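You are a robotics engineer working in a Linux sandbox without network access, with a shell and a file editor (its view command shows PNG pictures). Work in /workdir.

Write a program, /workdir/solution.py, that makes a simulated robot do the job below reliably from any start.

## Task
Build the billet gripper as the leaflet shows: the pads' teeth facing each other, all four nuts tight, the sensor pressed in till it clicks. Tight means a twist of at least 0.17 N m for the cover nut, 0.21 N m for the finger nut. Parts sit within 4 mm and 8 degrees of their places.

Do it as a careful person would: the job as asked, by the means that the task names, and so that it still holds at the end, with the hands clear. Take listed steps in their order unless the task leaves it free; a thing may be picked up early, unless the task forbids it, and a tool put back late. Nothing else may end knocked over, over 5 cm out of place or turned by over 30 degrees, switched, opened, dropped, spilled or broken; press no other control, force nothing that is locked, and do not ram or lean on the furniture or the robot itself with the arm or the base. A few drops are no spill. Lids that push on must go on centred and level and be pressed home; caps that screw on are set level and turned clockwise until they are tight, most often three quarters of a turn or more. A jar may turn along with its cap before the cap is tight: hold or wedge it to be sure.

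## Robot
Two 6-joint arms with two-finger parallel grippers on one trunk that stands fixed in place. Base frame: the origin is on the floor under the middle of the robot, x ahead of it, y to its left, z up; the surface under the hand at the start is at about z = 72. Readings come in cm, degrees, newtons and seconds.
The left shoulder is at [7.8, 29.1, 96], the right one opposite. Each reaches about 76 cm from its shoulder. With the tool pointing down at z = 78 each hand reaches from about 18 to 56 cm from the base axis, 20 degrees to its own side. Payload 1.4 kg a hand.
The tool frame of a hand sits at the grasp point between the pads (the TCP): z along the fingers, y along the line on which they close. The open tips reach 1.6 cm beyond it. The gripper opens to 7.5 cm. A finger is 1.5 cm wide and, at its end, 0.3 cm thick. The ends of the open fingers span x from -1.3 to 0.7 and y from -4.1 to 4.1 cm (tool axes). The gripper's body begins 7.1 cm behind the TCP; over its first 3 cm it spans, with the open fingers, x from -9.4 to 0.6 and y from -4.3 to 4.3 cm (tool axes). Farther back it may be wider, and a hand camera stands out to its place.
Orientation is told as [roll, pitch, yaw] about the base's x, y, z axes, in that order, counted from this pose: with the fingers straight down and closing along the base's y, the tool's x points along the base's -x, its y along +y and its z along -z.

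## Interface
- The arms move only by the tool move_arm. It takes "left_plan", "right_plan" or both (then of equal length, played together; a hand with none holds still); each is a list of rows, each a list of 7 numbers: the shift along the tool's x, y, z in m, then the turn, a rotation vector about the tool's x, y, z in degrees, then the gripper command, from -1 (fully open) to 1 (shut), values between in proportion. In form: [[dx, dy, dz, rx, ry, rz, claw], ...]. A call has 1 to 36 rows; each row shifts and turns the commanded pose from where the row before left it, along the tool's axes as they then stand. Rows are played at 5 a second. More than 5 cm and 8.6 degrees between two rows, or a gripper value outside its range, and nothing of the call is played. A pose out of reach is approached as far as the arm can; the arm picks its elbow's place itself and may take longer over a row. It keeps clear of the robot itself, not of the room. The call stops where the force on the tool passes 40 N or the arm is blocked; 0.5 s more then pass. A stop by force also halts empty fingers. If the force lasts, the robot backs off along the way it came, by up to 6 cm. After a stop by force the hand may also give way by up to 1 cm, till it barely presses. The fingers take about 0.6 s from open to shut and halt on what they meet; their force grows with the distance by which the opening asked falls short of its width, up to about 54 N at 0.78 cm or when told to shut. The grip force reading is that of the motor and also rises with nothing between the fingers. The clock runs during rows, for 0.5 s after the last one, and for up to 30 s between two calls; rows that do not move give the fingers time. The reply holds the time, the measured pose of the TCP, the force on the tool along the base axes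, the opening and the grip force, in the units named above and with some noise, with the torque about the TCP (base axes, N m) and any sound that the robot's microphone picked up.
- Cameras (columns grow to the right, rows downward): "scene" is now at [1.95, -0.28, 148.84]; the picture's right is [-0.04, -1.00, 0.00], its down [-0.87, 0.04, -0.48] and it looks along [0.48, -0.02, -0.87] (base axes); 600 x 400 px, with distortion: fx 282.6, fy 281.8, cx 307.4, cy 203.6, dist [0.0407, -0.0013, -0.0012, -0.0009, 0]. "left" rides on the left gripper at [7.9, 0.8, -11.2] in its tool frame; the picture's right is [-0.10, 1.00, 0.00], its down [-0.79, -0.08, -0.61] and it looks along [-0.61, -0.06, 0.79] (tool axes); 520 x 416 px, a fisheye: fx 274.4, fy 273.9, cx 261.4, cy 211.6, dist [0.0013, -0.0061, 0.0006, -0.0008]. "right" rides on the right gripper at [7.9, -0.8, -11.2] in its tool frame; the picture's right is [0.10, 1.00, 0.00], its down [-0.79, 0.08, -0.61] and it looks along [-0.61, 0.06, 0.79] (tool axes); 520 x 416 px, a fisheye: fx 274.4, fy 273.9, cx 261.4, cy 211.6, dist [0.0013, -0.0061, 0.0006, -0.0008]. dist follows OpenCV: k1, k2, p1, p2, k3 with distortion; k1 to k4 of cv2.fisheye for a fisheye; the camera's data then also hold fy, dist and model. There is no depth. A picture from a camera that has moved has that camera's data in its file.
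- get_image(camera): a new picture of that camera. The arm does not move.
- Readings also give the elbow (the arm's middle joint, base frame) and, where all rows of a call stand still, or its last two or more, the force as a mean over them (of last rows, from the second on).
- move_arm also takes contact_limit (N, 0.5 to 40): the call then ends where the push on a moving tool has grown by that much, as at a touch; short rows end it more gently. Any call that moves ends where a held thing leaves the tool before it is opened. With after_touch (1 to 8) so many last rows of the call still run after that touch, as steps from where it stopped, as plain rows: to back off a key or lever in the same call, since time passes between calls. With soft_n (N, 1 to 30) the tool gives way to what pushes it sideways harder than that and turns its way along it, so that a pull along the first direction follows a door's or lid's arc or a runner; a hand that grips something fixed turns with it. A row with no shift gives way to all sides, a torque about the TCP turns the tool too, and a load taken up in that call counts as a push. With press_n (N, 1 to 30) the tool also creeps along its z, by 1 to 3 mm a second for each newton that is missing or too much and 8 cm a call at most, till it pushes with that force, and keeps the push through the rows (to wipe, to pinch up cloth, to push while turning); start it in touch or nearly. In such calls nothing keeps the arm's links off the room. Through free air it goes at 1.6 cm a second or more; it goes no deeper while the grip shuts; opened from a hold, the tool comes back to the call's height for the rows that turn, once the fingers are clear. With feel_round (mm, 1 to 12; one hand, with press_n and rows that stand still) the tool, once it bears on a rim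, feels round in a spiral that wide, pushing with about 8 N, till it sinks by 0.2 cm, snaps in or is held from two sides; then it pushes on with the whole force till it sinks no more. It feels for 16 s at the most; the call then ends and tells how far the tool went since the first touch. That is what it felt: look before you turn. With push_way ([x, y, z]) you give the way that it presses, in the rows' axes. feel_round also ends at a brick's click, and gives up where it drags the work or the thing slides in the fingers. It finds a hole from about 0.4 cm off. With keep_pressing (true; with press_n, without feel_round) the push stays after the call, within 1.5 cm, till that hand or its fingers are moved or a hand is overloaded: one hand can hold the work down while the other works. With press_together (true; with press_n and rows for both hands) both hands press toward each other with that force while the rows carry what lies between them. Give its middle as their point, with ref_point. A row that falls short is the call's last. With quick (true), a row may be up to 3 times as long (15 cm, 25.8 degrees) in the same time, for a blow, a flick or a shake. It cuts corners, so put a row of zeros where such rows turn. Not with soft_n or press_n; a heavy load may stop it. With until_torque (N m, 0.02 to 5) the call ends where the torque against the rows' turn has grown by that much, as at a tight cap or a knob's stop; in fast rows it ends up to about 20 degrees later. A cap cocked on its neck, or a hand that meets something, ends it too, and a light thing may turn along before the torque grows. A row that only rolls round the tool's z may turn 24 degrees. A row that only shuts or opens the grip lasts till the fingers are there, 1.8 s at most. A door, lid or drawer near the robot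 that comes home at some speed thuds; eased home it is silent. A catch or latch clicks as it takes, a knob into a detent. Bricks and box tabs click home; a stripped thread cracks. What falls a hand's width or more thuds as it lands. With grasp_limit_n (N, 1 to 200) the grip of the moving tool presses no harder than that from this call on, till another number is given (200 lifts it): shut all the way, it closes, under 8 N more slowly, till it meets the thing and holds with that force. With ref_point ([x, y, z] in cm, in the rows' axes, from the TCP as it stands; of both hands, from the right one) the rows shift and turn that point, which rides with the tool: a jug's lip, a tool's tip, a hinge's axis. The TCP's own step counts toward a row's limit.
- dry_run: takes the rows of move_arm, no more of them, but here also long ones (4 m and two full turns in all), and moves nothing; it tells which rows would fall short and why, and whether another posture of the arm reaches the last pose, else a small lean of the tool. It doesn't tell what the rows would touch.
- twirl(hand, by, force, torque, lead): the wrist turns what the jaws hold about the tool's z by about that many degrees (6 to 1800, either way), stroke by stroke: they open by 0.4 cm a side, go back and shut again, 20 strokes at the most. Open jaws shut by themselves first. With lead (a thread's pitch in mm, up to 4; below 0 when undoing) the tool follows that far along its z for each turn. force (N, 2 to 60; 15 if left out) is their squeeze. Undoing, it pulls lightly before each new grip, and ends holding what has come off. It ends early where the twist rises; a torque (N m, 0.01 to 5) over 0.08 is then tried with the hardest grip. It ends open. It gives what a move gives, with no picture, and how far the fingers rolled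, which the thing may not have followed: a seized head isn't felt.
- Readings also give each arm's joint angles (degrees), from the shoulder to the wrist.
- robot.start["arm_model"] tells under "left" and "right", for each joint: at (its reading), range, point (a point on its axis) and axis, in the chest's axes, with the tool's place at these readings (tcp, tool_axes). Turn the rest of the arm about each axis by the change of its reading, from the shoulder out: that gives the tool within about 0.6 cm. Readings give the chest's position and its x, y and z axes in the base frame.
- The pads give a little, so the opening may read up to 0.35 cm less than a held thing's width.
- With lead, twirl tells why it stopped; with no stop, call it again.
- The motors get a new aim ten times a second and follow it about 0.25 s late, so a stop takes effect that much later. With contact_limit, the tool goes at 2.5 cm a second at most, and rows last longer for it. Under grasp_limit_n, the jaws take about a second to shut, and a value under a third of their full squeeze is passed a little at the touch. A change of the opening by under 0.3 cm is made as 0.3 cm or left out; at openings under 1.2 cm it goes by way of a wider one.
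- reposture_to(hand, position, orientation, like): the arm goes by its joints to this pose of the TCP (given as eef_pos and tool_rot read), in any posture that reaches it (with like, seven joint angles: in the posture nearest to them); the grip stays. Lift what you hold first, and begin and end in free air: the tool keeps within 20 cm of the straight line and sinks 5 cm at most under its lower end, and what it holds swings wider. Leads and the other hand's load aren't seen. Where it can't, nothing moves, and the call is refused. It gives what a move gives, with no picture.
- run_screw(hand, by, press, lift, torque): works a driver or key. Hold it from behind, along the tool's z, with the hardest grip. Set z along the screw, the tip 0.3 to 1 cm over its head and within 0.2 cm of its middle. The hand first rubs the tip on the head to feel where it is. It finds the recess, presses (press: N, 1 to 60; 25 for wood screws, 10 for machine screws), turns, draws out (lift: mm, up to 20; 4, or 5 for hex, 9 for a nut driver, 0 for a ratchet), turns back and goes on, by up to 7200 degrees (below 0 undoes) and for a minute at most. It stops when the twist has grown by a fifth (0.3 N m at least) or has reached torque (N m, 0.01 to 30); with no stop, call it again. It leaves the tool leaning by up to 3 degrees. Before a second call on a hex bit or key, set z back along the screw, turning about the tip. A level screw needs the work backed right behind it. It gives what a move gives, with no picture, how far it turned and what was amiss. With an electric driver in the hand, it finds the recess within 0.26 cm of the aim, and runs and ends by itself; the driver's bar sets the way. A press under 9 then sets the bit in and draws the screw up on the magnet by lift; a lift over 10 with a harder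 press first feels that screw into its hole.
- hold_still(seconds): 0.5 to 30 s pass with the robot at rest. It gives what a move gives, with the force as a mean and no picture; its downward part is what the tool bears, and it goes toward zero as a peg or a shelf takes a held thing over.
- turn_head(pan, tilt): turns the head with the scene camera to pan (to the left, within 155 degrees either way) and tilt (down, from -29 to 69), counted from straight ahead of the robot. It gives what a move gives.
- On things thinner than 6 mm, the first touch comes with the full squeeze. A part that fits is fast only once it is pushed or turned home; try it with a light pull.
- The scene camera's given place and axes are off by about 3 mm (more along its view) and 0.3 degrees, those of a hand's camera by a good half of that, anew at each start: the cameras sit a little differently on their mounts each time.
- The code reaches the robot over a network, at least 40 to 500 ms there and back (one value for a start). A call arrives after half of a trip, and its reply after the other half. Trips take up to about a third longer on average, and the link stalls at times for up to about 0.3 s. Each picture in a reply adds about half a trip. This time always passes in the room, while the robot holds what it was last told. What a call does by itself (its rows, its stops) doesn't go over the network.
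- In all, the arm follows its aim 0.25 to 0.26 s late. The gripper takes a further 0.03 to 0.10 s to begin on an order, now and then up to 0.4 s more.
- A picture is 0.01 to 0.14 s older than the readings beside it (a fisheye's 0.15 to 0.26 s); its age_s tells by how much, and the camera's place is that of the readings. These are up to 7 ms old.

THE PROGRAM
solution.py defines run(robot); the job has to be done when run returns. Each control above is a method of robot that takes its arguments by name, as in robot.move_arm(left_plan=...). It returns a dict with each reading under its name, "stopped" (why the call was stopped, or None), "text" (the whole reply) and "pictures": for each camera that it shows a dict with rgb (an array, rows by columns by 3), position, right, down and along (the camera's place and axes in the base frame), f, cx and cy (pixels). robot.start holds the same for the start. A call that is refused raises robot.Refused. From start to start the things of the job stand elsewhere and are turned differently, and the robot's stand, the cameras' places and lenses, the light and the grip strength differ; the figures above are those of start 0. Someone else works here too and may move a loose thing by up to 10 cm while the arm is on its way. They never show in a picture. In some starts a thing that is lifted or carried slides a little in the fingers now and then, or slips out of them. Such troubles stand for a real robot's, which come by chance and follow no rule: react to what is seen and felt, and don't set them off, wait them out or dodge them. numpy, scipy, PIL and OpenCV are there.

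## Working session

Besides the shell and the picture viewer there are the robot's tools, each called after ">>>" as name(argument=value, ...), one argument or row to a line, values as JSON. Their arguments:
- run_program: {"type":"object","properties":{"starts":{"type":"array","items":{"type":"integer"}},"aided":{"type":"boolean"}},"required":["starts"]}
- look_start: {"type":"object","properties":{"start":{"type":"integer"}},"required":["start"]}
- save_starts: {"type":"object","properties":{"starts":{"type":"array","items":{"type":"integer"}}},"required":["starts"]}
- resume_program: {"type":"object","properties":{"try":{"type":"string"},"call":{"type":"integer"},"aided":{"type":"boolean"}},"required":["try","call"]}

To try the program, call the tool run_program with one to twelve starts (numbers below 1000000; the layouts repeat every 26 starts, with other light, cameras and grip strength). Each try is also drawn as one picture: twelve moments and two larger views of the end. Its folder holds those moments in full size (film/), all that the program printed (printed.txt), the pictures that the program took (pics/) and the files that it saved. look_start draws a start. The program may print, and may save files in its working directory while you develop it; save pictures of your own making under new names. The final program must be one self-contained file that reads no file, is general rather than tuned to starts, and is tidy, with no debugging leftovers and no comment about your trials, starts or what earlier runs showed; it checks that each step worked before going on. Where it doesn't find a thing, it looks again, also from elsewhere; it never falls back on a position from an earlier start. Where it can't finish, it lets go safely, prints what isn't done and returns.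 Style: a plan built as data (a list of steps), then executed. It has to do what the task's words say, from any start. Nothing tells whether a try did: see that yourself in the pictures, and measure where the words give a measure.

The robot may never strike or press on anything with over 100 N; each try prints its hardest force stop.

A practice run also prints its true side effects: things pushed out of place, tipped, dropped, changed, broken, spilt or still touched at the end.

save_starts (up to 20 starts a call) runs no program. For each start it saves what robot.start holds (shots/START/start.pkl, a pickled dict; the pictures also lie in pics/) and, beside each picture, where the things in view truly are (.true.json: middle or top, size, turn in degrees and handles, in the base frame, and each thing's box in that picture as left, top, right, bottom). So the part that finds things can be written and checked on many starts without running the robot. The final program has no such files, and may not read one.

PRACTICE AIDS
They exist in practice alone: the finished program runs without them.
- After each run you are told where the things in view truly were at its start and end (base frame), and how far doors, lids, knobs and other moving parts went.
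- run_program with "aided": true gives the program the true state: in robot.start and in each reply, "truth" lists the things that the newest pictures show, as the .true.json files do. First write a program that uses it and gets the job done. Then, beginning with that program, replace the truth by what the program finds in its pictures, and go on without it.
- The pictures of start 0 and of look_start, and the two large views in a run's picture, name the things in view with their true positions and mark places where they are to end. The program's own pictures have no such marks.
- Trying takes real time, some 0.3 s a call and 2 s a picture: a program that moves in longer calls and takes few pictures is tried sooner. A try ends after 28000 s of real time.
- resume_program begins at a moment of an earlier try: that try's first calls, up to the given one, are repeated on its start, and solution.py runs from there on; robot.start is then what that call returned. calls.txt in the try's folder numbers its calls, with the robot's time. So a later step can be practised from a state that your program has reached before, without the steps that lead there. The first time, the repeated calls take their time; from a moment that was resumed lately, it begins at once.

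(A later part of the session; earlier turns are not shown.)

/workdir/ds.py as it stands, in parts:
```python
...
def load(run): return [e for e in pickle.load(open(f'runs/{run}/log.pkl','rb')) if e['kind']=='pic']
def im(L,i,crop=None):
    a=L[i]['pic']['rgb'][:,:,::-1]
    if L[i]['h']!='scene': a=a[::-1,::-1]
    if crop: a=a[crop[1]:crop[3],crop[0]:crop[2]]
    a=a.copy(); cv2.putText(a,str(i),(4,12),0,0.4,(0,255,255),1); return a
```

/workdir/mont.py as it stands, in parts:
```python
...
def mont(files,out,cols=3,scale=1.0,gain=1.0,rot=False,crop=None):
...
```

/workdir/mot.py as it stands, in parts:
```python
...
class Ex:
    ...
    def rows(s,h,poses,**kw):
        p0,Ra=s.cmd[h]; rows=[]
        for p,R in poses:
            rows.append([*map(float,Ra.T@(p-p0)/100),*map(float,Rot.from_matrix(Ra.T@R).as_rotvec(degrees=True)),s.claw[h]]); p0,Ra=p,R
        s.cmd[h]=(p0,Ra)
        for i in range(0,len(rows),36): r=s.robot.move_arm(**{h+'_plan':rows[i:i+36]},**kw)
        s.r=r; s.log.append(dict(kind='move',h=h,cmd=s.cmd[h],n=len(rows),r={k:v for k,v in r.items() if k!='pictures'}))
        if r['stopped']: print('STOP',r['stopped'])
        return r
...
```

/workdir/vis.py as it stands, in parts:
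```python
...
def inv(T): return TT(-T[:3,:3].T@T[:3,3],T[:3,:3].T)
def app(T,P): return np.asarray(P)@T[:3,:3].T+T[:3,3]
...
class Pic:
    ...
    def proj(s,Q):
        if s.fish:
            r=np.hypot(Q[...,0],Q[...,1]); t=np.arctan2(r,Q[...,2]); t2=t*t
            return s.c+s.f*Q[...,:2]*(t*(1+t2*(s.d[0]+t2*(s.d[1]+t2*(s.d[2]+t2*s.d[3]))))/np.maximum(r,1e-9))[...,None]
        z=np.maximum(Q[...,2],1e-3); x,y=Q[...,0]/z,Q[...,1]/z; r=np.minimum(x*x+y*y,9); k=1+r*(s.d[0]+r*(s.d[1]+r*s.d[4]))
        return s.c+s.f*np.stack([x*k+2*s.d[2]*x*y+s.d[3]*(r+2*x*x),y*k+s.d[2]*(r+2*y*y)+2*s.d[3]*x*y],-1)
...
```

```bash
cd /workdir; cat t2.py ba.py t3.py tr.py ds.py mont.py solution.py; ls shots/0 shots/0/pics; cat shots/0/pics/*scene.true.json | head -c 2500
```

```text
from ba import *
from scipy.optimize import least_squares
L=load('006_start0'); V=pickle.load(open('hT1.8.pkl','rb'))
D=[]
for i,T in V:
    e=L[i]; h=e['h']; pic=Pic(e['pic']); To=tool(e); q=qread(e['r'],h); mount=inv(To)@pic.T
    qc=ik(h,*e['cmd'][h]); D.append((h,q,mount,T,qc-q))
for h in SIDE:
    M=np.array([lg(inv(D[0][2] if h=='left' else D[-1][2])@d[2]) for d in D if d[0]==h]); print('mount sd',M.std(0)*[1,1,1,57,57,57])
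def grav(h,q):
    p,R,P,A=chain(h,q); g=np.array([0,0,-1.]); tau=np.zeros(6)
    for last,c,m in((1,(P[1]+P[2])/2,1.3),(2,(P[2]+P[3])/2,1.0),(3,(P[3]+P[4])/2,0.45),(4,P[4],0.4),(5,P[4]+R@[0,0,7],0.75)):
        for j in range(last+1): tau[j]+=A[j]@np.cross(c-P[j],g)*m*9.81/100
    return tau
def model(x,use):
    H=planar(x[0],x[1],72,x[2]); r=[]
    for h,q,mount,T,dq in D:
        k=3+24*(h=='right'); off=x[k:k+6]+use[0]*x[k+6:k+12]*grav(h,q)+use[1]*x[k+12:k+18]*np.tanh(dq/.2)
        C=TT(*fk(h,q+off))@mount@ex(x[k+18:k+24]*[1,1,1,.01745,.01745,.01745]); e=lg(inv(T)@inv(C)@H); r.append(e*[1,1,1,57.3,57.3,57.3])
    return np.array(r)
pr=np.r_[100,100,100,np.tile(np.r_[[3]*6,[3]*6,[1]*6,[.15]*3,[.15]*3],2)]
for use in((0,0),(1,0),(0,1),(1,1)):
    s=least_squares(lambda x:np.r_[(model(x,use)/[.05,.05,.05,.15,.15,.15]).ravel(),(x-np.r_[51,-1,0,np.zeros(48)])/pr],np.r_[51,-1,0,np.zeros(48)])
    print(use,s.x[:3],'rms',model(s.x,use).std(0)); print(s.x[3:].reshape(2,24))
x=s.x
def camT(e):
    h=e['h']; pic=Pic(e['pic']); q=qread(e['r'],h); dq=ik(h,*e['cmd'][h])-q; k=3+24*(h=='right')
    return TT(*fk(h,q+x[k:k+6]+x[k+6:k+12]*grav(h,q)+x[k+12:k+18]*np.tanh(dq/.2)))@inv(tool(e))@pic.T@ex(x[k+18:k+24]*[1,1,1,.01745,.01745,.01745])
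pickle.dump({i:camT(e) for i,e in enumerate(L) if e['h']!='scene'},open('camT.pkl','wb'))
from ds import *
from models import *
np.set_printoptions(precision=2,suppress=True,linewidth=170)
def tool(e): h=e['h']; return TT(e['r'][h+'_eef_pos'],rpy2R(e['r'][h+'_tool_rot']))
def occl(e,pic): return [(gripper(e['r'][e['h']+'_opening']),inv(pic.T)@tool(e),0.2)]
def bundle(views,make,d,fixed=(),sigs=(2,1.5,1,1,0.7,0.7,0.7,0.7),prior=None):
    keys=[k for k in d if k not in fixed]; cnt=make(d).made; d=dict(d); d0=dict(d)
    for sig in sigs:
        m=make(d,cnt); ms=[make({**d,k:d[k]+1e-3},cnt) for k in keys]; n=len(keys); D=[]
        for v in views:
            pic,T=v['pic'],v['T']; P,uv,nn,ok,dens=sample(pic,m,T,v['occ']); eye=inv(T)[:3,3]
            Jd=np.stack([((pic.proj(app(T,a.edges(eye)[0]))-uv)*nn).sum(1)*1e3 for a in ms],1)[ok]
            P,uv,nn,dens=P[ok],uv[ok],nn[ok],dens[ok]
            J=np.stack([((pic.proj(app(T@ex(e*1e-4),P))-uv)*nn).sum(1)*1e4 for e in np.eye(6)],1)
            D.append((J,Jd,dens,*peaks(*profiles(pic,uv,nn,np.ceil(2.5*sig+1)))))
        x=np.zeros(n+6*len(views))
        for it in range(4):
            H=np.eye(len(x))*1e-3; b=np.zeros(len(x)); H[:n,:n]+=np.eye(n)*10; b[:n]=10*np.array([d0[k]-d[k] for k in keys])
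            for k,(J,Jd,dens,pos,st) in enumerate(D):
                ix=np.r_[np.arange(n),n+6*k+np.arange(6)]; A=np.c_[Jd,J]; y,w=assign(pos,st,A@x[ix],sig); W=w*dens/sig**2
                H[np.ix_(ix,ix)]+=A.T@(A*W[:,None]); b[ix]+=A.T@(W*y); views[k]['q']=(w*dens).sum()/dens.sum(); views[k]['rms']=np.sqrt((W*(y-A@x[ix])**2).sum()/W.sum())
                if prior is not None:
                    j=ix[n:]; H[np.ix_(j,j)]+=prior; b[j]-=prior@lg(inv(views[k]['T0'])@views[k]['T'])
            x=np.linalg.solve(H,b)
        for i,k in enumerate(keys): d[k]+=x[i]
        for k,v in enumerate(views): v['T']=v['T']@ex(x[n+6*k:n+6*k+6])
    sd=np.sqrt(np.diag(np.linalg.inv(H))[:n])
    print({k:round(float(v),3) for k,v in d.items()}); print(' sd',dict(zip(keys,sd.round(3).tolist())))
    return d
if __name__=='__main__':
    L=load('006_start0'); m=housing(DH); views=[]; H0=planar(51,-1,72,0)
    for i,e in enumerate(L):
        if e['h']=='scene' or 25<i<45 or i>69: continue
        pic=Pic(e['pic']); occ=occl(e,pic); T0=inv(pic.T)@H0
        c=[slide(pic,m,T0@ex([0,0,0,0,0,np.radians(a)]),occ,25) for a in(-4,0,4)]; s,T=max(c,key=lambda a:a[0])
        T,Lm,q,n=fit(pic,m,T,T0,info(2,2,2,5,5,5),occ)
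        views.append(dict(pic=pic,T=T,occ=occ,i=i,e=e)); 
    d=bundle(views,housing,DH,fixed=('l','ph')); m=housing(d)
    print([(v['i'],round(float(v['q']),2),round(float(v['rms']),2)) for v in views])
    mont([draw(v['pic'],[(m,v['T'])],v['occ'],520) for v in views[::5]],'v/a.png')
    pickle.dump([(v['i'],v['T']) for v in views],open('hT.pkl','wb'))
from ba import *
import sys
L=load('006_start0'); C=pickle.load(open('camT.pkl','rb'))
def lying(x,y,yaw): return planar(x,y,72.8,yaw)@ex([0,0,0,0,np.radians(94),0])@ex([0,0,-2.55,0,0,0])
S={'piston':(piston,dict(r=1.25,z1=1.2,z2=2.8,r2=.6,rr=.6,h=6.8),[(planar(43.3,30.2,72,0),[26,27,28,29,30,32,33,34])],('h',)),
'cover':(cover,dict(l=10,w=2.8,h=1,rc=.7,st=8.6,rs=.36,wc=4,wl=1.55,ww=1.2),[(planar(57,30.2,72,-58),[27,36,37,38,39,40])],('l',)),
'slider':(slider,dict(l=2.45,w=1.25,z1=1.8,o2=0,l2=1.45,w2=1.1,z2=2.8,o3=0,l3=.8,w3=.8,z3=4.2,o4=0,r=.4,h=5.6),[(planar(47.1,-27.3,72,-29),[70,71,72,73,74,76,77,78,79])],('l',)),
'finger':(finger,dict(w=1.4,y0=5.55,y1=2.7,h=1.5,s=.85,sy=.85,c=4.15,w2=1.1,y2=-1.7,h2=1.4,w3=1.1,y3=-5.55,h3=.6,p1=-2.8,p2=-4.7,pr=.24,ph=1.7),[(planar(39,17.6,72,94),[31,32,33,34,35,41,42,44]),(planar(40.1,24.7,72,-99),[26,27,28,30,31,32,33,34,35])],('y0','y3')),
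'pad':(pad,dict(x0=-1.5,x1=1.1,l=1.7,h=1.6,hx=-.3,hy=.95,hr=.3),[(planar(56.7,-36.6,72,-154),[80,81,82,83,84]),(planar(33.6,-4.4,72,-162),[94,95,96,97,98])],('x0','l')),
'cnut':(nut,dict(r=1.2,h=1.4,hr=.35),[(planar(34.5,11.5,72,0),[41,42,43,44,33,35])],('r',)),
'fnut':(nut,dict(r=1.6,h=1.5,hr=.43),[(planar(29.8,-33.5,72,0),[85,86,87,88,89]),(planar(35.8,-32,72,0),[85,86,87,88,89])],('r',)),
'sensor':(sensor,dict(r0=.6,r1=.85,r2=.7,r3=.45,z1=1.8,z2=2.2,z3=4.4,h=5.1),[(lying(28.8,-19.5,-141-90),[90,91,92,93,94])],('h',)),
'block':(block,dict(l=1.8,w=2.2,h=2.1,r=.65),[(planar(46.7,-34.2,72,0),[72,74,75,76,77,78,79])],())}
ims=[]
for name in sys.argv[1:]:
    make,d,inst,fixed=S[name]; m=make(d); views=[]
    for To,ids in inst:
        for i in ids:
            e=L[i]; pic=Pic(e['pic']); occ=occl(e,pic); T0=inv(C[i])@TT([0.55,-0.1,-0.1])@To
            s,T=slide(pic,m,T0,occ,8); T,Lm,q,n=fit(pic,m,T,T0,info(.4,.4,.1,.3,.3,2),occ,sigs=(2,1.5,1))
            views.append(dict(pic=pic,T=T,T0=T0,occ=occ,i=i))
    print(name); d=bundle(views,make,d,fixed=fixed,prior=info(.3,.3,.15,.2,.2,1)); m=make(d)
    print([(v['i'],round(float(v['q']),2),lg(inv(v['T0'])@v['T'])[:3].round(2).tolist()) for v in views])
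    ims+=[draw(v['pic'],[(m,v['T'])],v['occ'],390) for v in views[:4]]
mont(ims,'v/a.png',cols=4)
import json,glob,pickle
def truth(i):
    out=[]
    for c in ('scene','left','right'):
        for t in json.load(open(f'shots/{i}/pics/000_{c}.true.json'))['things']:
            if not any(o['name']==t['name'] and o['centre']==t['centre'] for o in out): out.append(t)
    return out
from mont import *
from mot import *
def load(run): return [e for e in pickle.load(open(f'runs/{run}/log.pkl','rb')) if e['kind']=='pic']
def im(L,i,crop=None):
    a=L[i]['pic']['rgb'][:,:,::-1]
    if L[i]['h']!='scene': a=a[::-1,::-1]
    if crop: a=a[crop[1]:crop[3],crop[0]:crop[2]]
    a=a.copy(); cv2.putText(a,str(i),(4,12),0,0.4,(0,255,255),1); return a
import cv2, numpy as np, sys, glob
def mont(files,out,cols=3,scale=1.0,gain=1.0,rot=False,crop=None):
    ims=[]
    for f in files:
        im=cv2.imread(f) if isinstance(f,str) else f
        if crop: im=im[crop[1]:crop[3],crop[0]:crop[2]]
        if rot: im=im[::-1,::-1].copy()
        im=cv2.resize(im,None,fx=scale,fy=scale,interpolation=cv2.INTER_CUBIC if scale>1 else cv2.INTER_AREA)
        if gain!=1: im=np.clip(255*(im/255.*gain)**0.8,0,255).astype(np.uint8)
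        if isinstance(f,str): cv2.putText(im,f.split('/')[-1][:-4],(4,14),0,0.5,(0,255,255),1)
        ims.append(im)
    h=max(i.shape[0] for i in ims); w=max(i.shape[1] for i in ims)
    ims=[cv2.copyMakeBorder(i,0,h-i.shape[0],0,w-i.shape[1],0) for i in ims]
    while len(ims)%cols: ims.append(np.zeros_like(ims[0]))
    cv2.imwrite(out,np.vstack([np.hstack(ims[i:i+cols]) for i in range(0,len(ims),cols)]))
import sys; sys.path.insert(0,'/workdir')
from mot import *
def run(robot):
    x=Ex(robot)
    x.go('left',[22,52,97],50,0)
    x.go('right',[50,-15,100],10,50)
    for p,yaw,tl in(([71,-9,104],0,66),([69,-13,92],5,55),([66,-3,88],15,45)):
        x.go('right',p,yaw,tl,hold=2); x.pic('right')
    x.go('right',[50,-25,100],10,40); x.go('right',[30,-40,97],0,0)
    x.go('left',[50,20,100],0,40)
    for p,yaw,tl in(([69,14,89],-5,50),([68,3,89],-15,48)):
        x.go('left',p,yaw,tl,hold=2); x.pic('left')
    x.go('left',[50,20,100],0,40)
    x.go('left',[36,6,92],0,0)
    x.go('right',[34,-22,95],90,40)
    x.go('right',[34,-12,94],90,45,hold=2)
    for yaw in(0,-90,-45,60):
        x.go('left',[36,8,92],yaw,0,hold=2); x.pic('right'); x.pic('scene')
    x.go('left',[36,8,92],0,0,hold=2)
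    for c in(-1,-0.5,0,0.35,0.7,1):
        x.claw['left']=c; x.claw['right']=c
        for h in SIDE: r=x.rows(h,[x.cmd[h]]*4)
        print(c,r['left_opening'],r['right_opening'],r['left_gripper_force']); x.pic('left'); x.pic('right')
    x.claw['right']=-1;x.rows('right',[x.cmd['right']]*4)
    x.go('left',[36,8,92],-90,0,hold=2); x.pic('right')
    x.save()
shots/0:
pics
start.pkl

shots/0/pics:
000_left.json
000_left.png
000_left.true.json
000_right.json
000_right.png
000_right.true.json
000_scene.json
000_scene.png
000_scene.true.json
{"time_s": 0.0, "things": [{"name": "wedge piston", "centre": [43.3, 30.2, 75.4], "size": [2.5, 2.5, 6.8], "yaw": 148.0, "tilt": 0, "foot_top_z": [72.0, 78.8]}, {"name": "cover plate", "centre": [57.0, 30.2, 72.5], "size": [20.0, 5.6, 1.0], "yaw": -58.0, "tilt": 0, "foot_top_z": [72.0, 73.0], "box": [172, 176, 181, 190]}, {"name": "jaw slider", "centre": [47.1, -27.3, 74.8], "size": [4.9, 2.5, 5.6], "yaw": -29.0, "tilt": 0, "foot_top_z": [72.0, 77.6], "box": [380, 182, 395, 200]}, {"name": "gripper finger", "centre": [39.0, 17.6, 72.8], "size": [2.8, 11.1, 1.7], "yaw": 94.0, "tilt": 0, "foot_top_z": [72.0, 73.7], "box": [236, 208, 247, 240]}, {"name": "toothed pad", "centre": [33.6, -4.4, 72.8], "size": [3.0, 3.4, 1.6], "yaw": -162.0, "tilt": 0, "foot_top_z": [72.0, 73.6], "box": [310, 227, 324, 241]}, {"name": "jaw slider", "centre": [72.5, -29.4, 74.8], "size": [4.9, 2.5, 5.6], "yaw": -133.0, "tilt": 0, "foot_top_z": [72.0, 77.6], "box": [372, 119, 389, 136]}, {"name": "gripper finger", "centre": [40.1, 24.7, 72.8], "size": [2.8, 11.1, 1.7], "yaw": -99.0, "tilt": 0, "foot_top_z": [72.0, 73.7], "box": [208, 200, 227, 237]}, {"name": "toothed pad", "centre": [56.7, -36.6, 72.8], "size": [3.0, 3.4, 1.6], "yaw": -154.0, "tilt": 0, "foot_top_z":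 [72.0, 73.6], "box": [402, 159, 417, 171]}, {"name": "cover nut", "centre": [62.9, -18.6, 72.7], "size": [2.4, 2.4, 1.4], "yaw": 8.0, "tilt": 0, "foot_top_z": [72.0, 73.4], "box": [349, 149, 357, 156]}, {"name": "finger nut", "centre": [29.8, -33.5, 72.7], "size": [3.2, 3.2, 1.5], "yaw": 145.0, "tilt": 0, "foot_top_z": [72.0, 73.5], "box": [414, 237, 427, 249]}, {"name": "cover nut", "centre": [34.5, 11.5, 72.7], "size": [2.4, 2.4, 1.4], "yaw": -35.0, "tilt": 0, "foot_top_z": [72.0, 73.4], "box": [257, 229, 265, 238]}, {"name": "finger nut", "centre": [35.8, -32.0, 72.7], "size": [3.2, 3.2, 1.5], "yaw": 116.0, "tilt": 0, "foot_top_z": [72.0, 73.5], "box": [405, 218, 417, 229]}, {"name": "jaw sensor", "centre": [28.8, -19.5, 72.8], "size": [1.7, 1.7, 5.1], "yaw": -141.0, "tilt": 94, "foot_top_z": [71.8, 73.8], "box": [364, 241, 379, 255]}, {"name": "short billet", "centre": [39.8, -57.5, 73.6], "size": [3.3, 7.0, 3.3], "yaw": -87.0, "tilt": 0, "foot_top_z": [72.0, 75.3], "box": [482, 194, 508, 220]}, {"name": "short billet", "centre": [39.8, -66.0, 73.6], "size": [3.3, 7.0, 3.3], "yaw": -94.0, "tilt": 0, "foot_top_z": [72.0, 75.3], "box": [515, 193, 537, 218]}, {"name": "short billet", "centre": [52.8, -57.5, 73.6], "s
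```

View /workdir/start0/pics/000_scene.png

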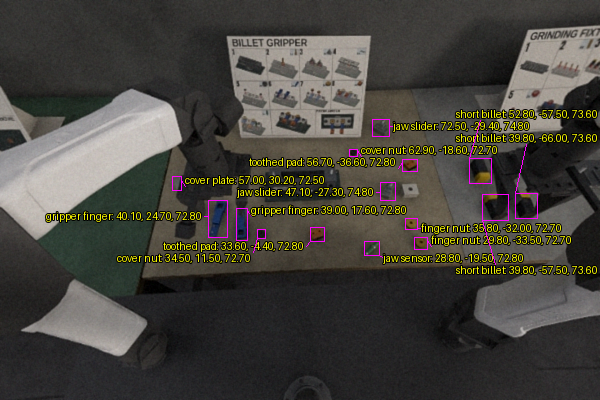

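```bash
cd /workdir; python -c "
from ds import *
L=load('007_start0')
print([(i,e['h']) for i,e in enumerate(L)])
mont([im(L,i) for i in (1,2,3,4)],'v/a.png',cols=2,scale=1.8,gain=1.4)
L=load('006_start0')
mont([im(L,i) for i in (3,10,30,38,42,72,82,87,92)],'v/b.png',cols=3,scale=1.2,gain=1.5)
"
```

```text
[(0, 'right'), (1, 'right'), (2, 'right'), (3, 'left'), (4, 'left'), (5, 'right'), (6, 'scene'), (7, 'right'), (8, 'scene'), (9, 'right'), (10, 'scene'), (11, 'right'), (12, 'scene'), (13, 'left'), (14, 'right'), (15, 'left'), (16, 'right'), (17, 'left'), (18, 'right'), (19, 'left'), (20, 'right'), (21, 'left'), (22, 'right'), (23, 'left'), (24, 'right'), (25, 'right')]
```

View /workdir/v/a.png

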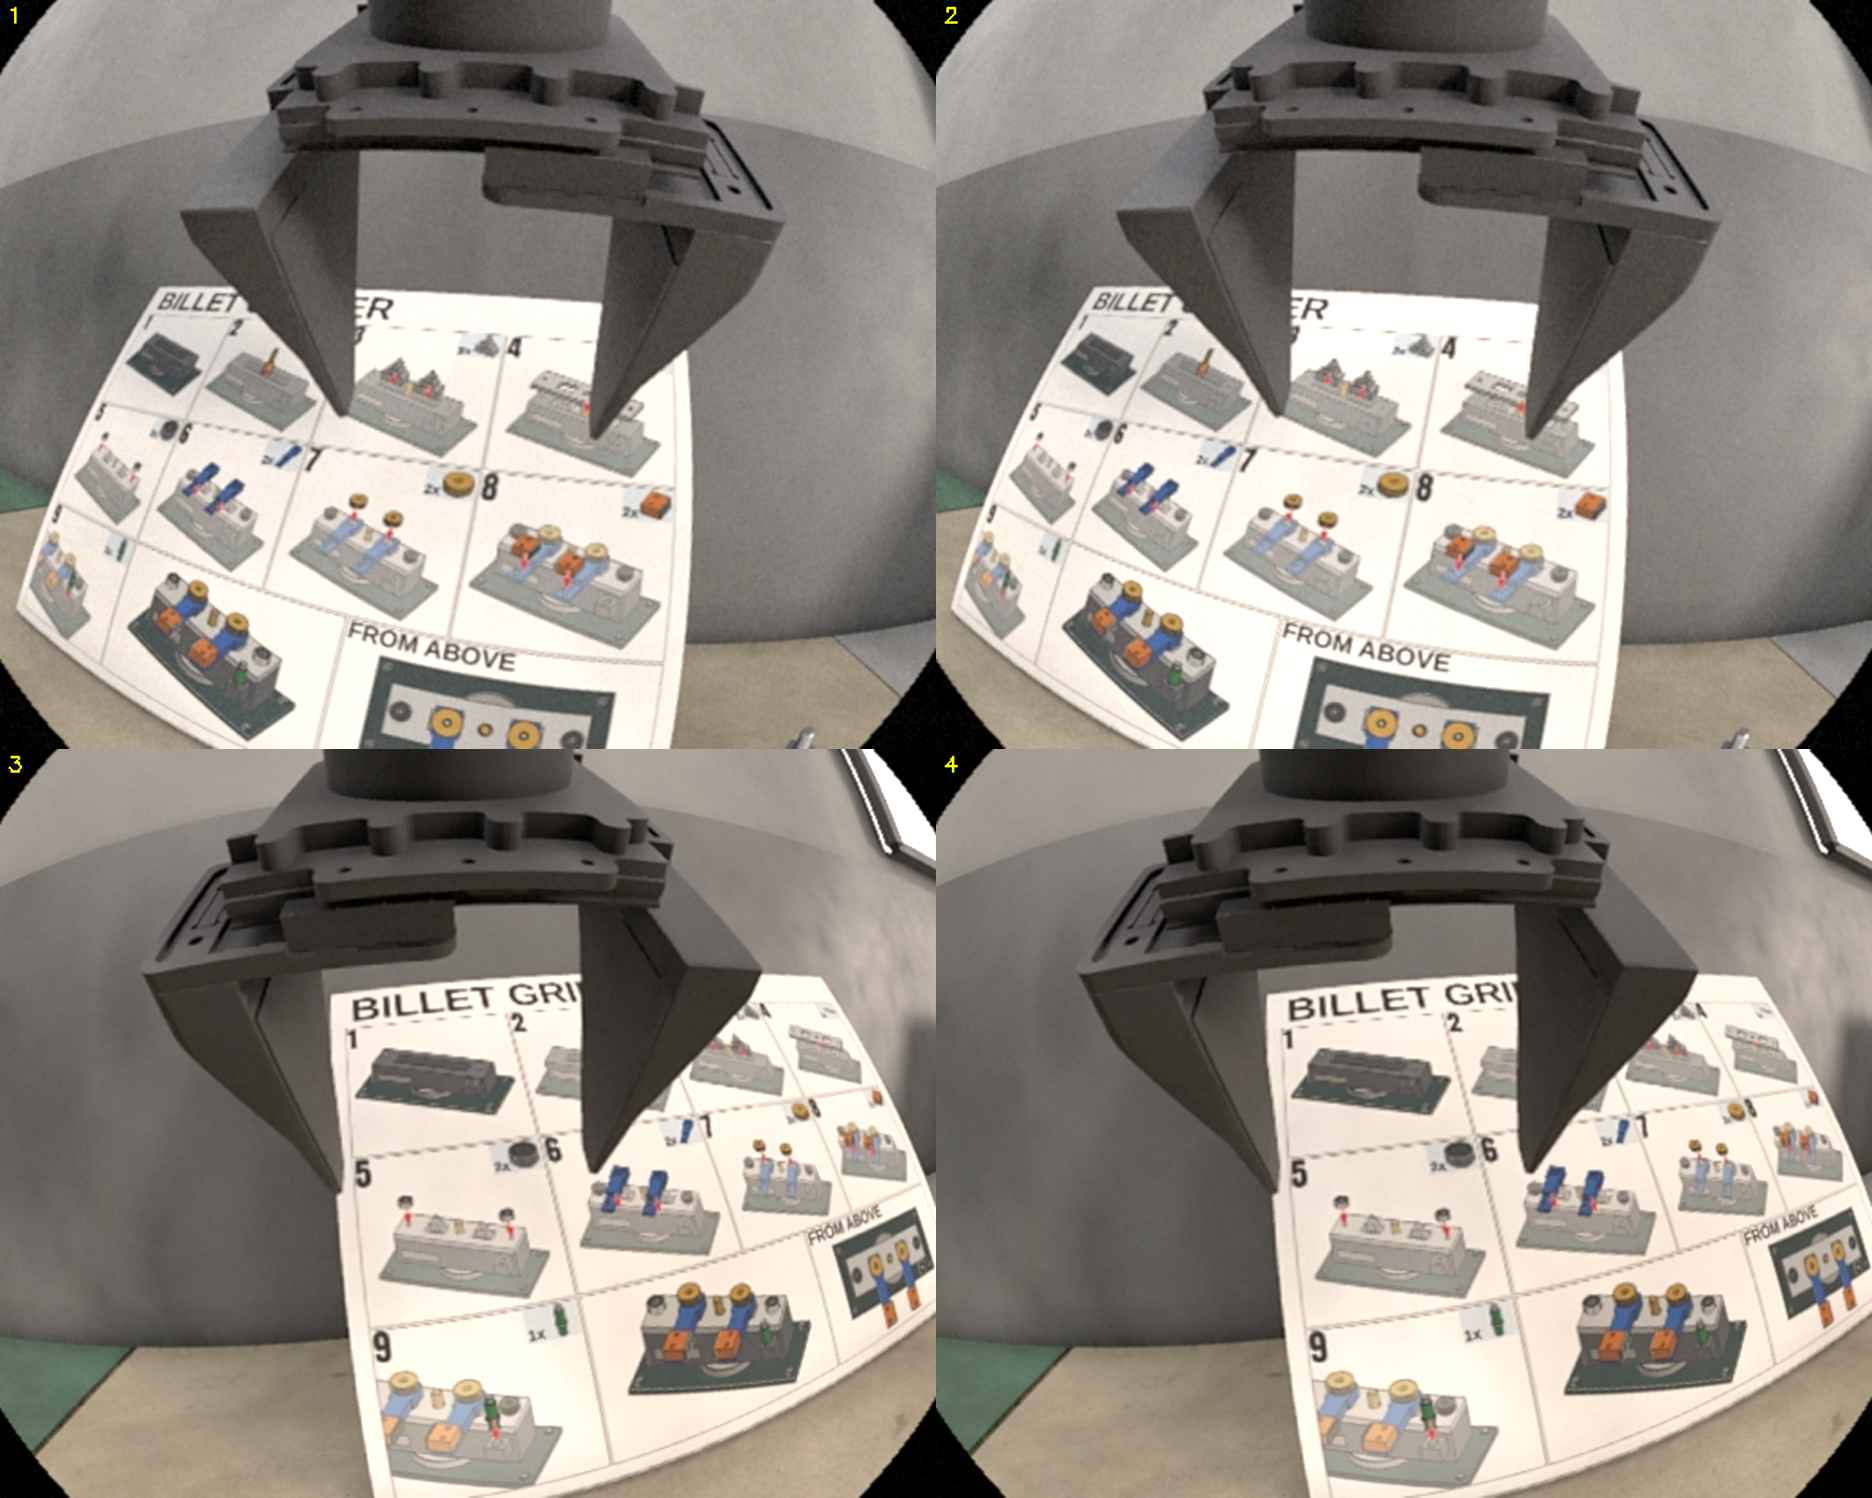

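View /workdir/v/b.png

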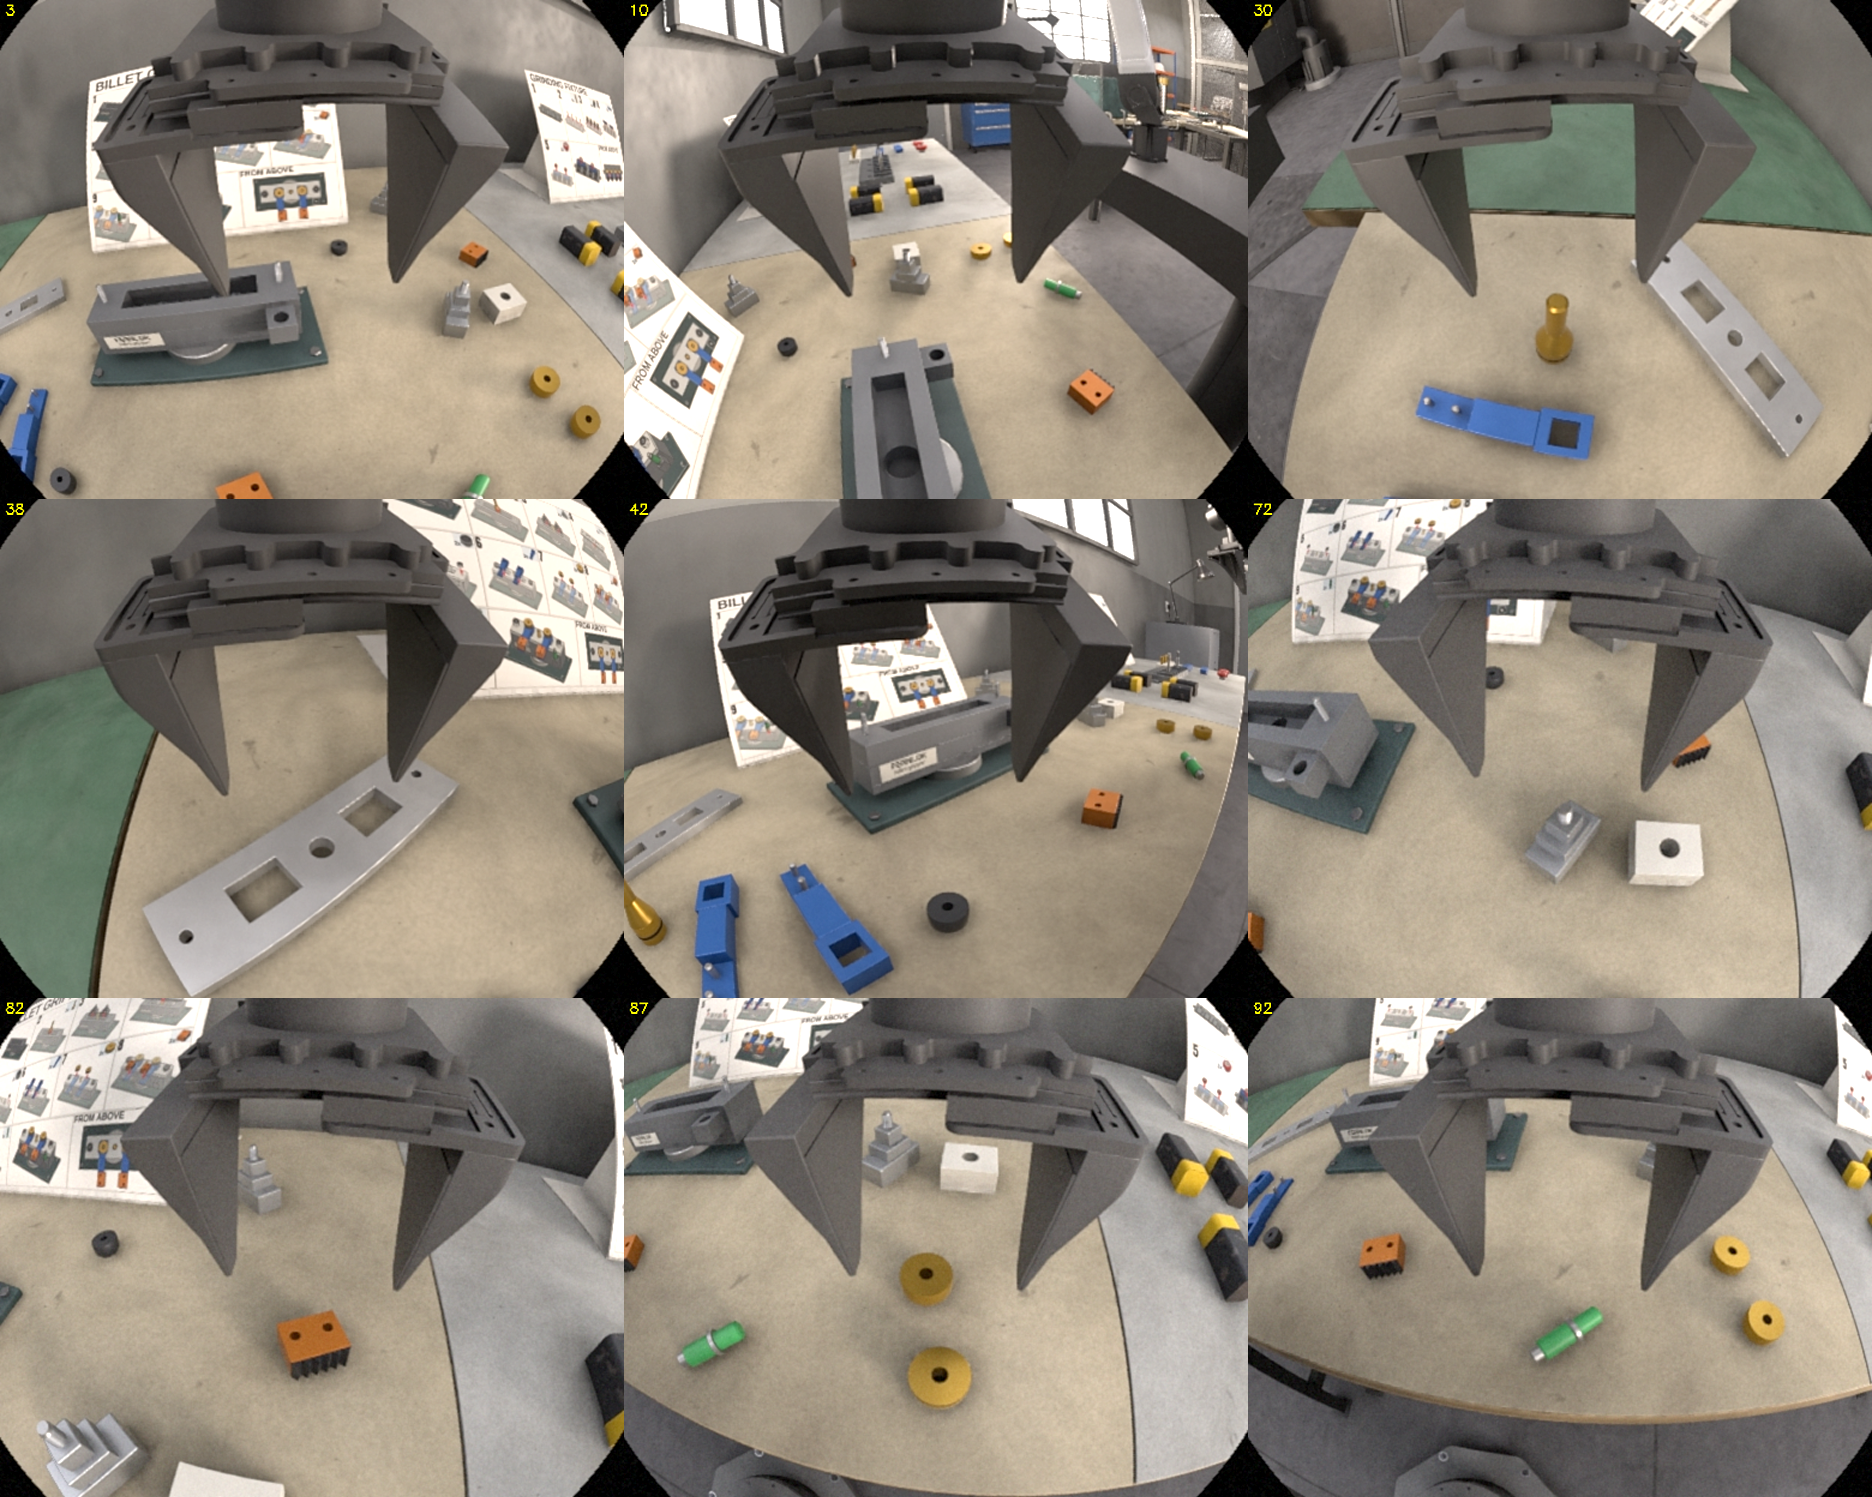

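```bash
cd /workdir; cat > t4.py <<'E'
import pickle,sys
from mont import *
from vis import *
def ortho(pic,x0=0,x1=90,y0=-80,y1=70,s=0.3,z=72):
    X,Y=np.meshgrid(np.arange(x1,x0,-s),np.arange(y1,y0,-s),indexing='ij')
    uv=pic.proj(app(inv(pic.T),np.stack([X,Y,0*X+z],-1))).astype(np.float32)
    return cv2.remap(pic.rgb,uv[...,0],uv[...,1],cv2.INTER_LINEAR)
ims=[]
for i in map(int,sys.argv[1:]):
    s=pickle.load(open(f'shots/{i}/start.pkl','rb')); a=ortho(Pic(s['pictures']['scene']))[:,:,::-1].copy(); cv2.putText(a,f"{i} {s['head pan, tilt']}",(4,14),0,0.5,(0,255,255),1); ims.append(a)
mont(ims,'v/a.png',cols=4,gain=1.3)
E
python t4.py 0 1 2 3 4 5 6 7 8 9 10 12 15 16 18 25
```

```text
(no output)
```

View /workdir/v/a.png

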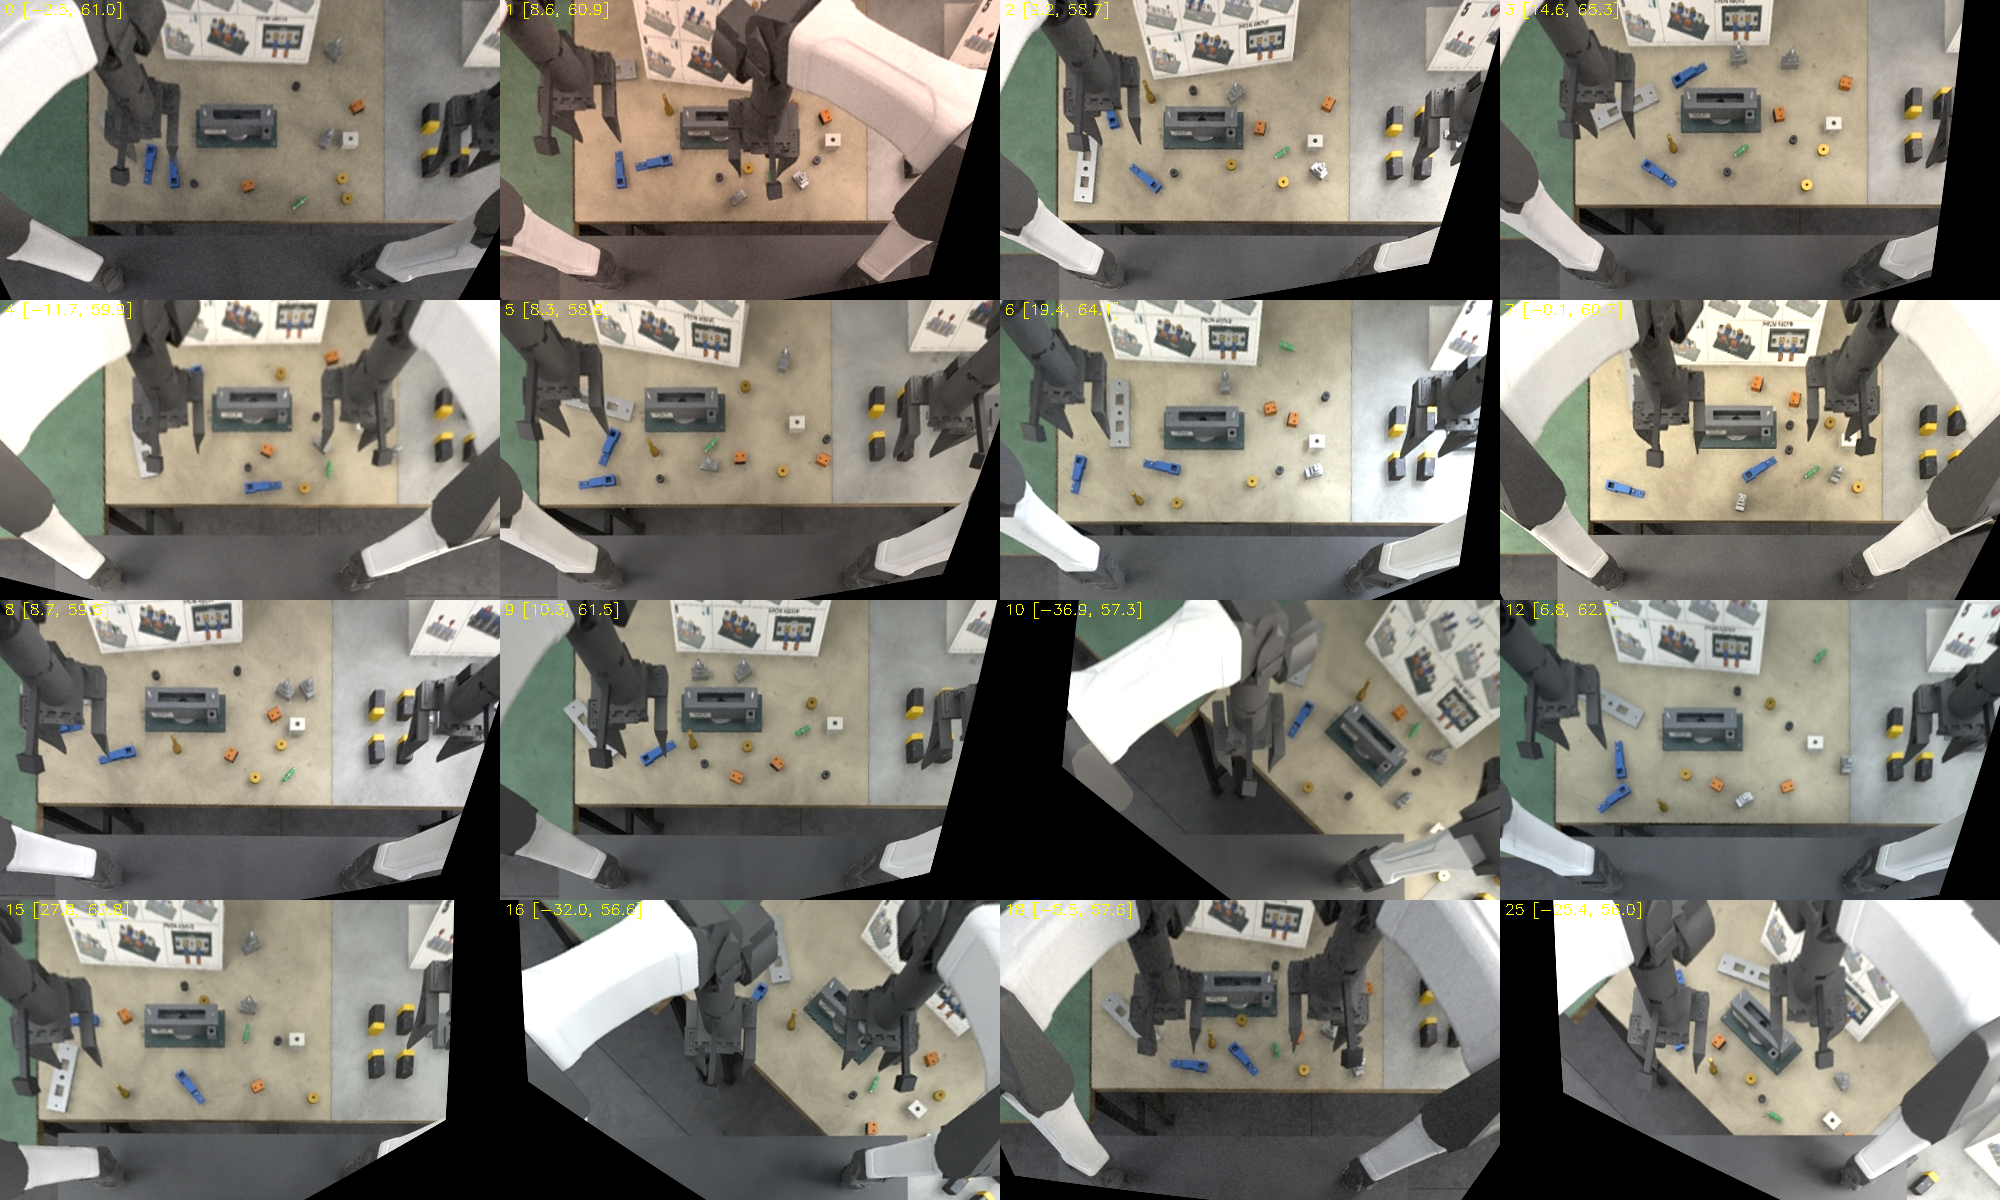

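```bash
cd /workdir; cat > t5.py <<'E'
import pickle,sys,json
from mont import *
from vis import *
from tr import truth
np.set_printoptions(precision=2,suppress=True,linewidth=170)
def feat(rgb):
    L=np.log(rgb.astype(np.float32)+4); return np.stack([L[...,0]-L[...,1],L[...,1]-L[...,2],L.mean(-1)],-1)
S={}
cv=np.zeros((800,1600,3),np.uint8)
for i in range(26):
    s=pickle.load(open(f'shots/{i}/start.pkl','rb'))
    for cam in('scene','left','right'):
        pic=Pic(s['pictures'][cam]); F=feat(cv2.GaussianBlur(pic.rgb.astype(np.float32),(0,0),0.7))
        th=[t for t in json.load(open(f'shots/{i}/pics/000_{cam}.true.json'))['things'] if 'box' in t and 'billet' not in t['name']]
        ring=[]
        for t in th:
            x0,y0,x1,y1=t['box']; a=F[max(0,y0-6):y1+6,max(0,x0-6):x1+6]; ring.append(np.median(np.vstack([a[0],a[-1],a[:,0],a[:,-1]]),0))
        if len(th)<3: continue
        tab=np.median(ring,0); S.setdefault(cam!='scene',[]).append(tab)
        for t,r in zip(th,ring):
            x0,y0,x1,y1=t['box']; a=F[y0:y1+1,x0:x1+1].reshape(-1,3)-[tab[0],tab[1],r[2]]; c=pic.rgb[y0:y1+1,x0:x1+1].reshape(-1,3)
            if np.abs(r-tab)[:2].max()>0.04: continue
            col={'wedge piston':(0,140,180),'cover plate':(255,255,255),'jaw slider':(255,0,255),'gripper finger':(255,80,0),'toothed pad':(0,0,255),'cover nut':(255,255,0),'finger nut':(0,255,255),'jaw sensor':(0,255,0)}[t['name']]
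            for v in a[::1 if cam=='scene' and t['name'][:5] not in('cover','gripp') or t['name']=='cover nut' else 6]:
                cv[int(np.clip(530-v[1]*300,0,799)),int(np.clip(400+v[0]*300,0,799))]=col
                cv[int(np.clip(300-v[2]*300,0,799)),int(np.clip(1200+v[1]*600,800,1599))]=col
for k in np.arange(-1,1.6,.25):
    cv2.putText(cv,'%.2f'%k,(0,int(530-k*300)),0,.4,(255,255,255));cv2.putText(cv,'%.2f'%k,(int(400+k*300),795),0,.4,(255,255,255));cv2.putText(cv,'%.2f'%-k,(800,int(300+k*300)),0,.4,(255,255,255));cv2.putText(cv,'%.2f'%k,(int(1200+k*600),20),0,.4,(255,255,255))
cv2.imwrite('v/a.png',cv)
for k in S: print(k,np.min(S[k],0),np.median(S[k],0),np.max(S[k],0))
E
python t5.py
```

```text
Traceback (most recent call last):
  File "/workdir/t5.py", line 17, in <module>
    x0,y0,x1,y1=t['box']; a=F[max(0,y0-6):y1+6,max(0,x0-6):x1+6]; ring.append(np.median(np.vstack([a[0],a[-1],a[:,0],a[:,-1]]),0))
                                                                                                              ~^^^^^
IndexError: index 0 is out of bounds for axis 1 with size 0
```

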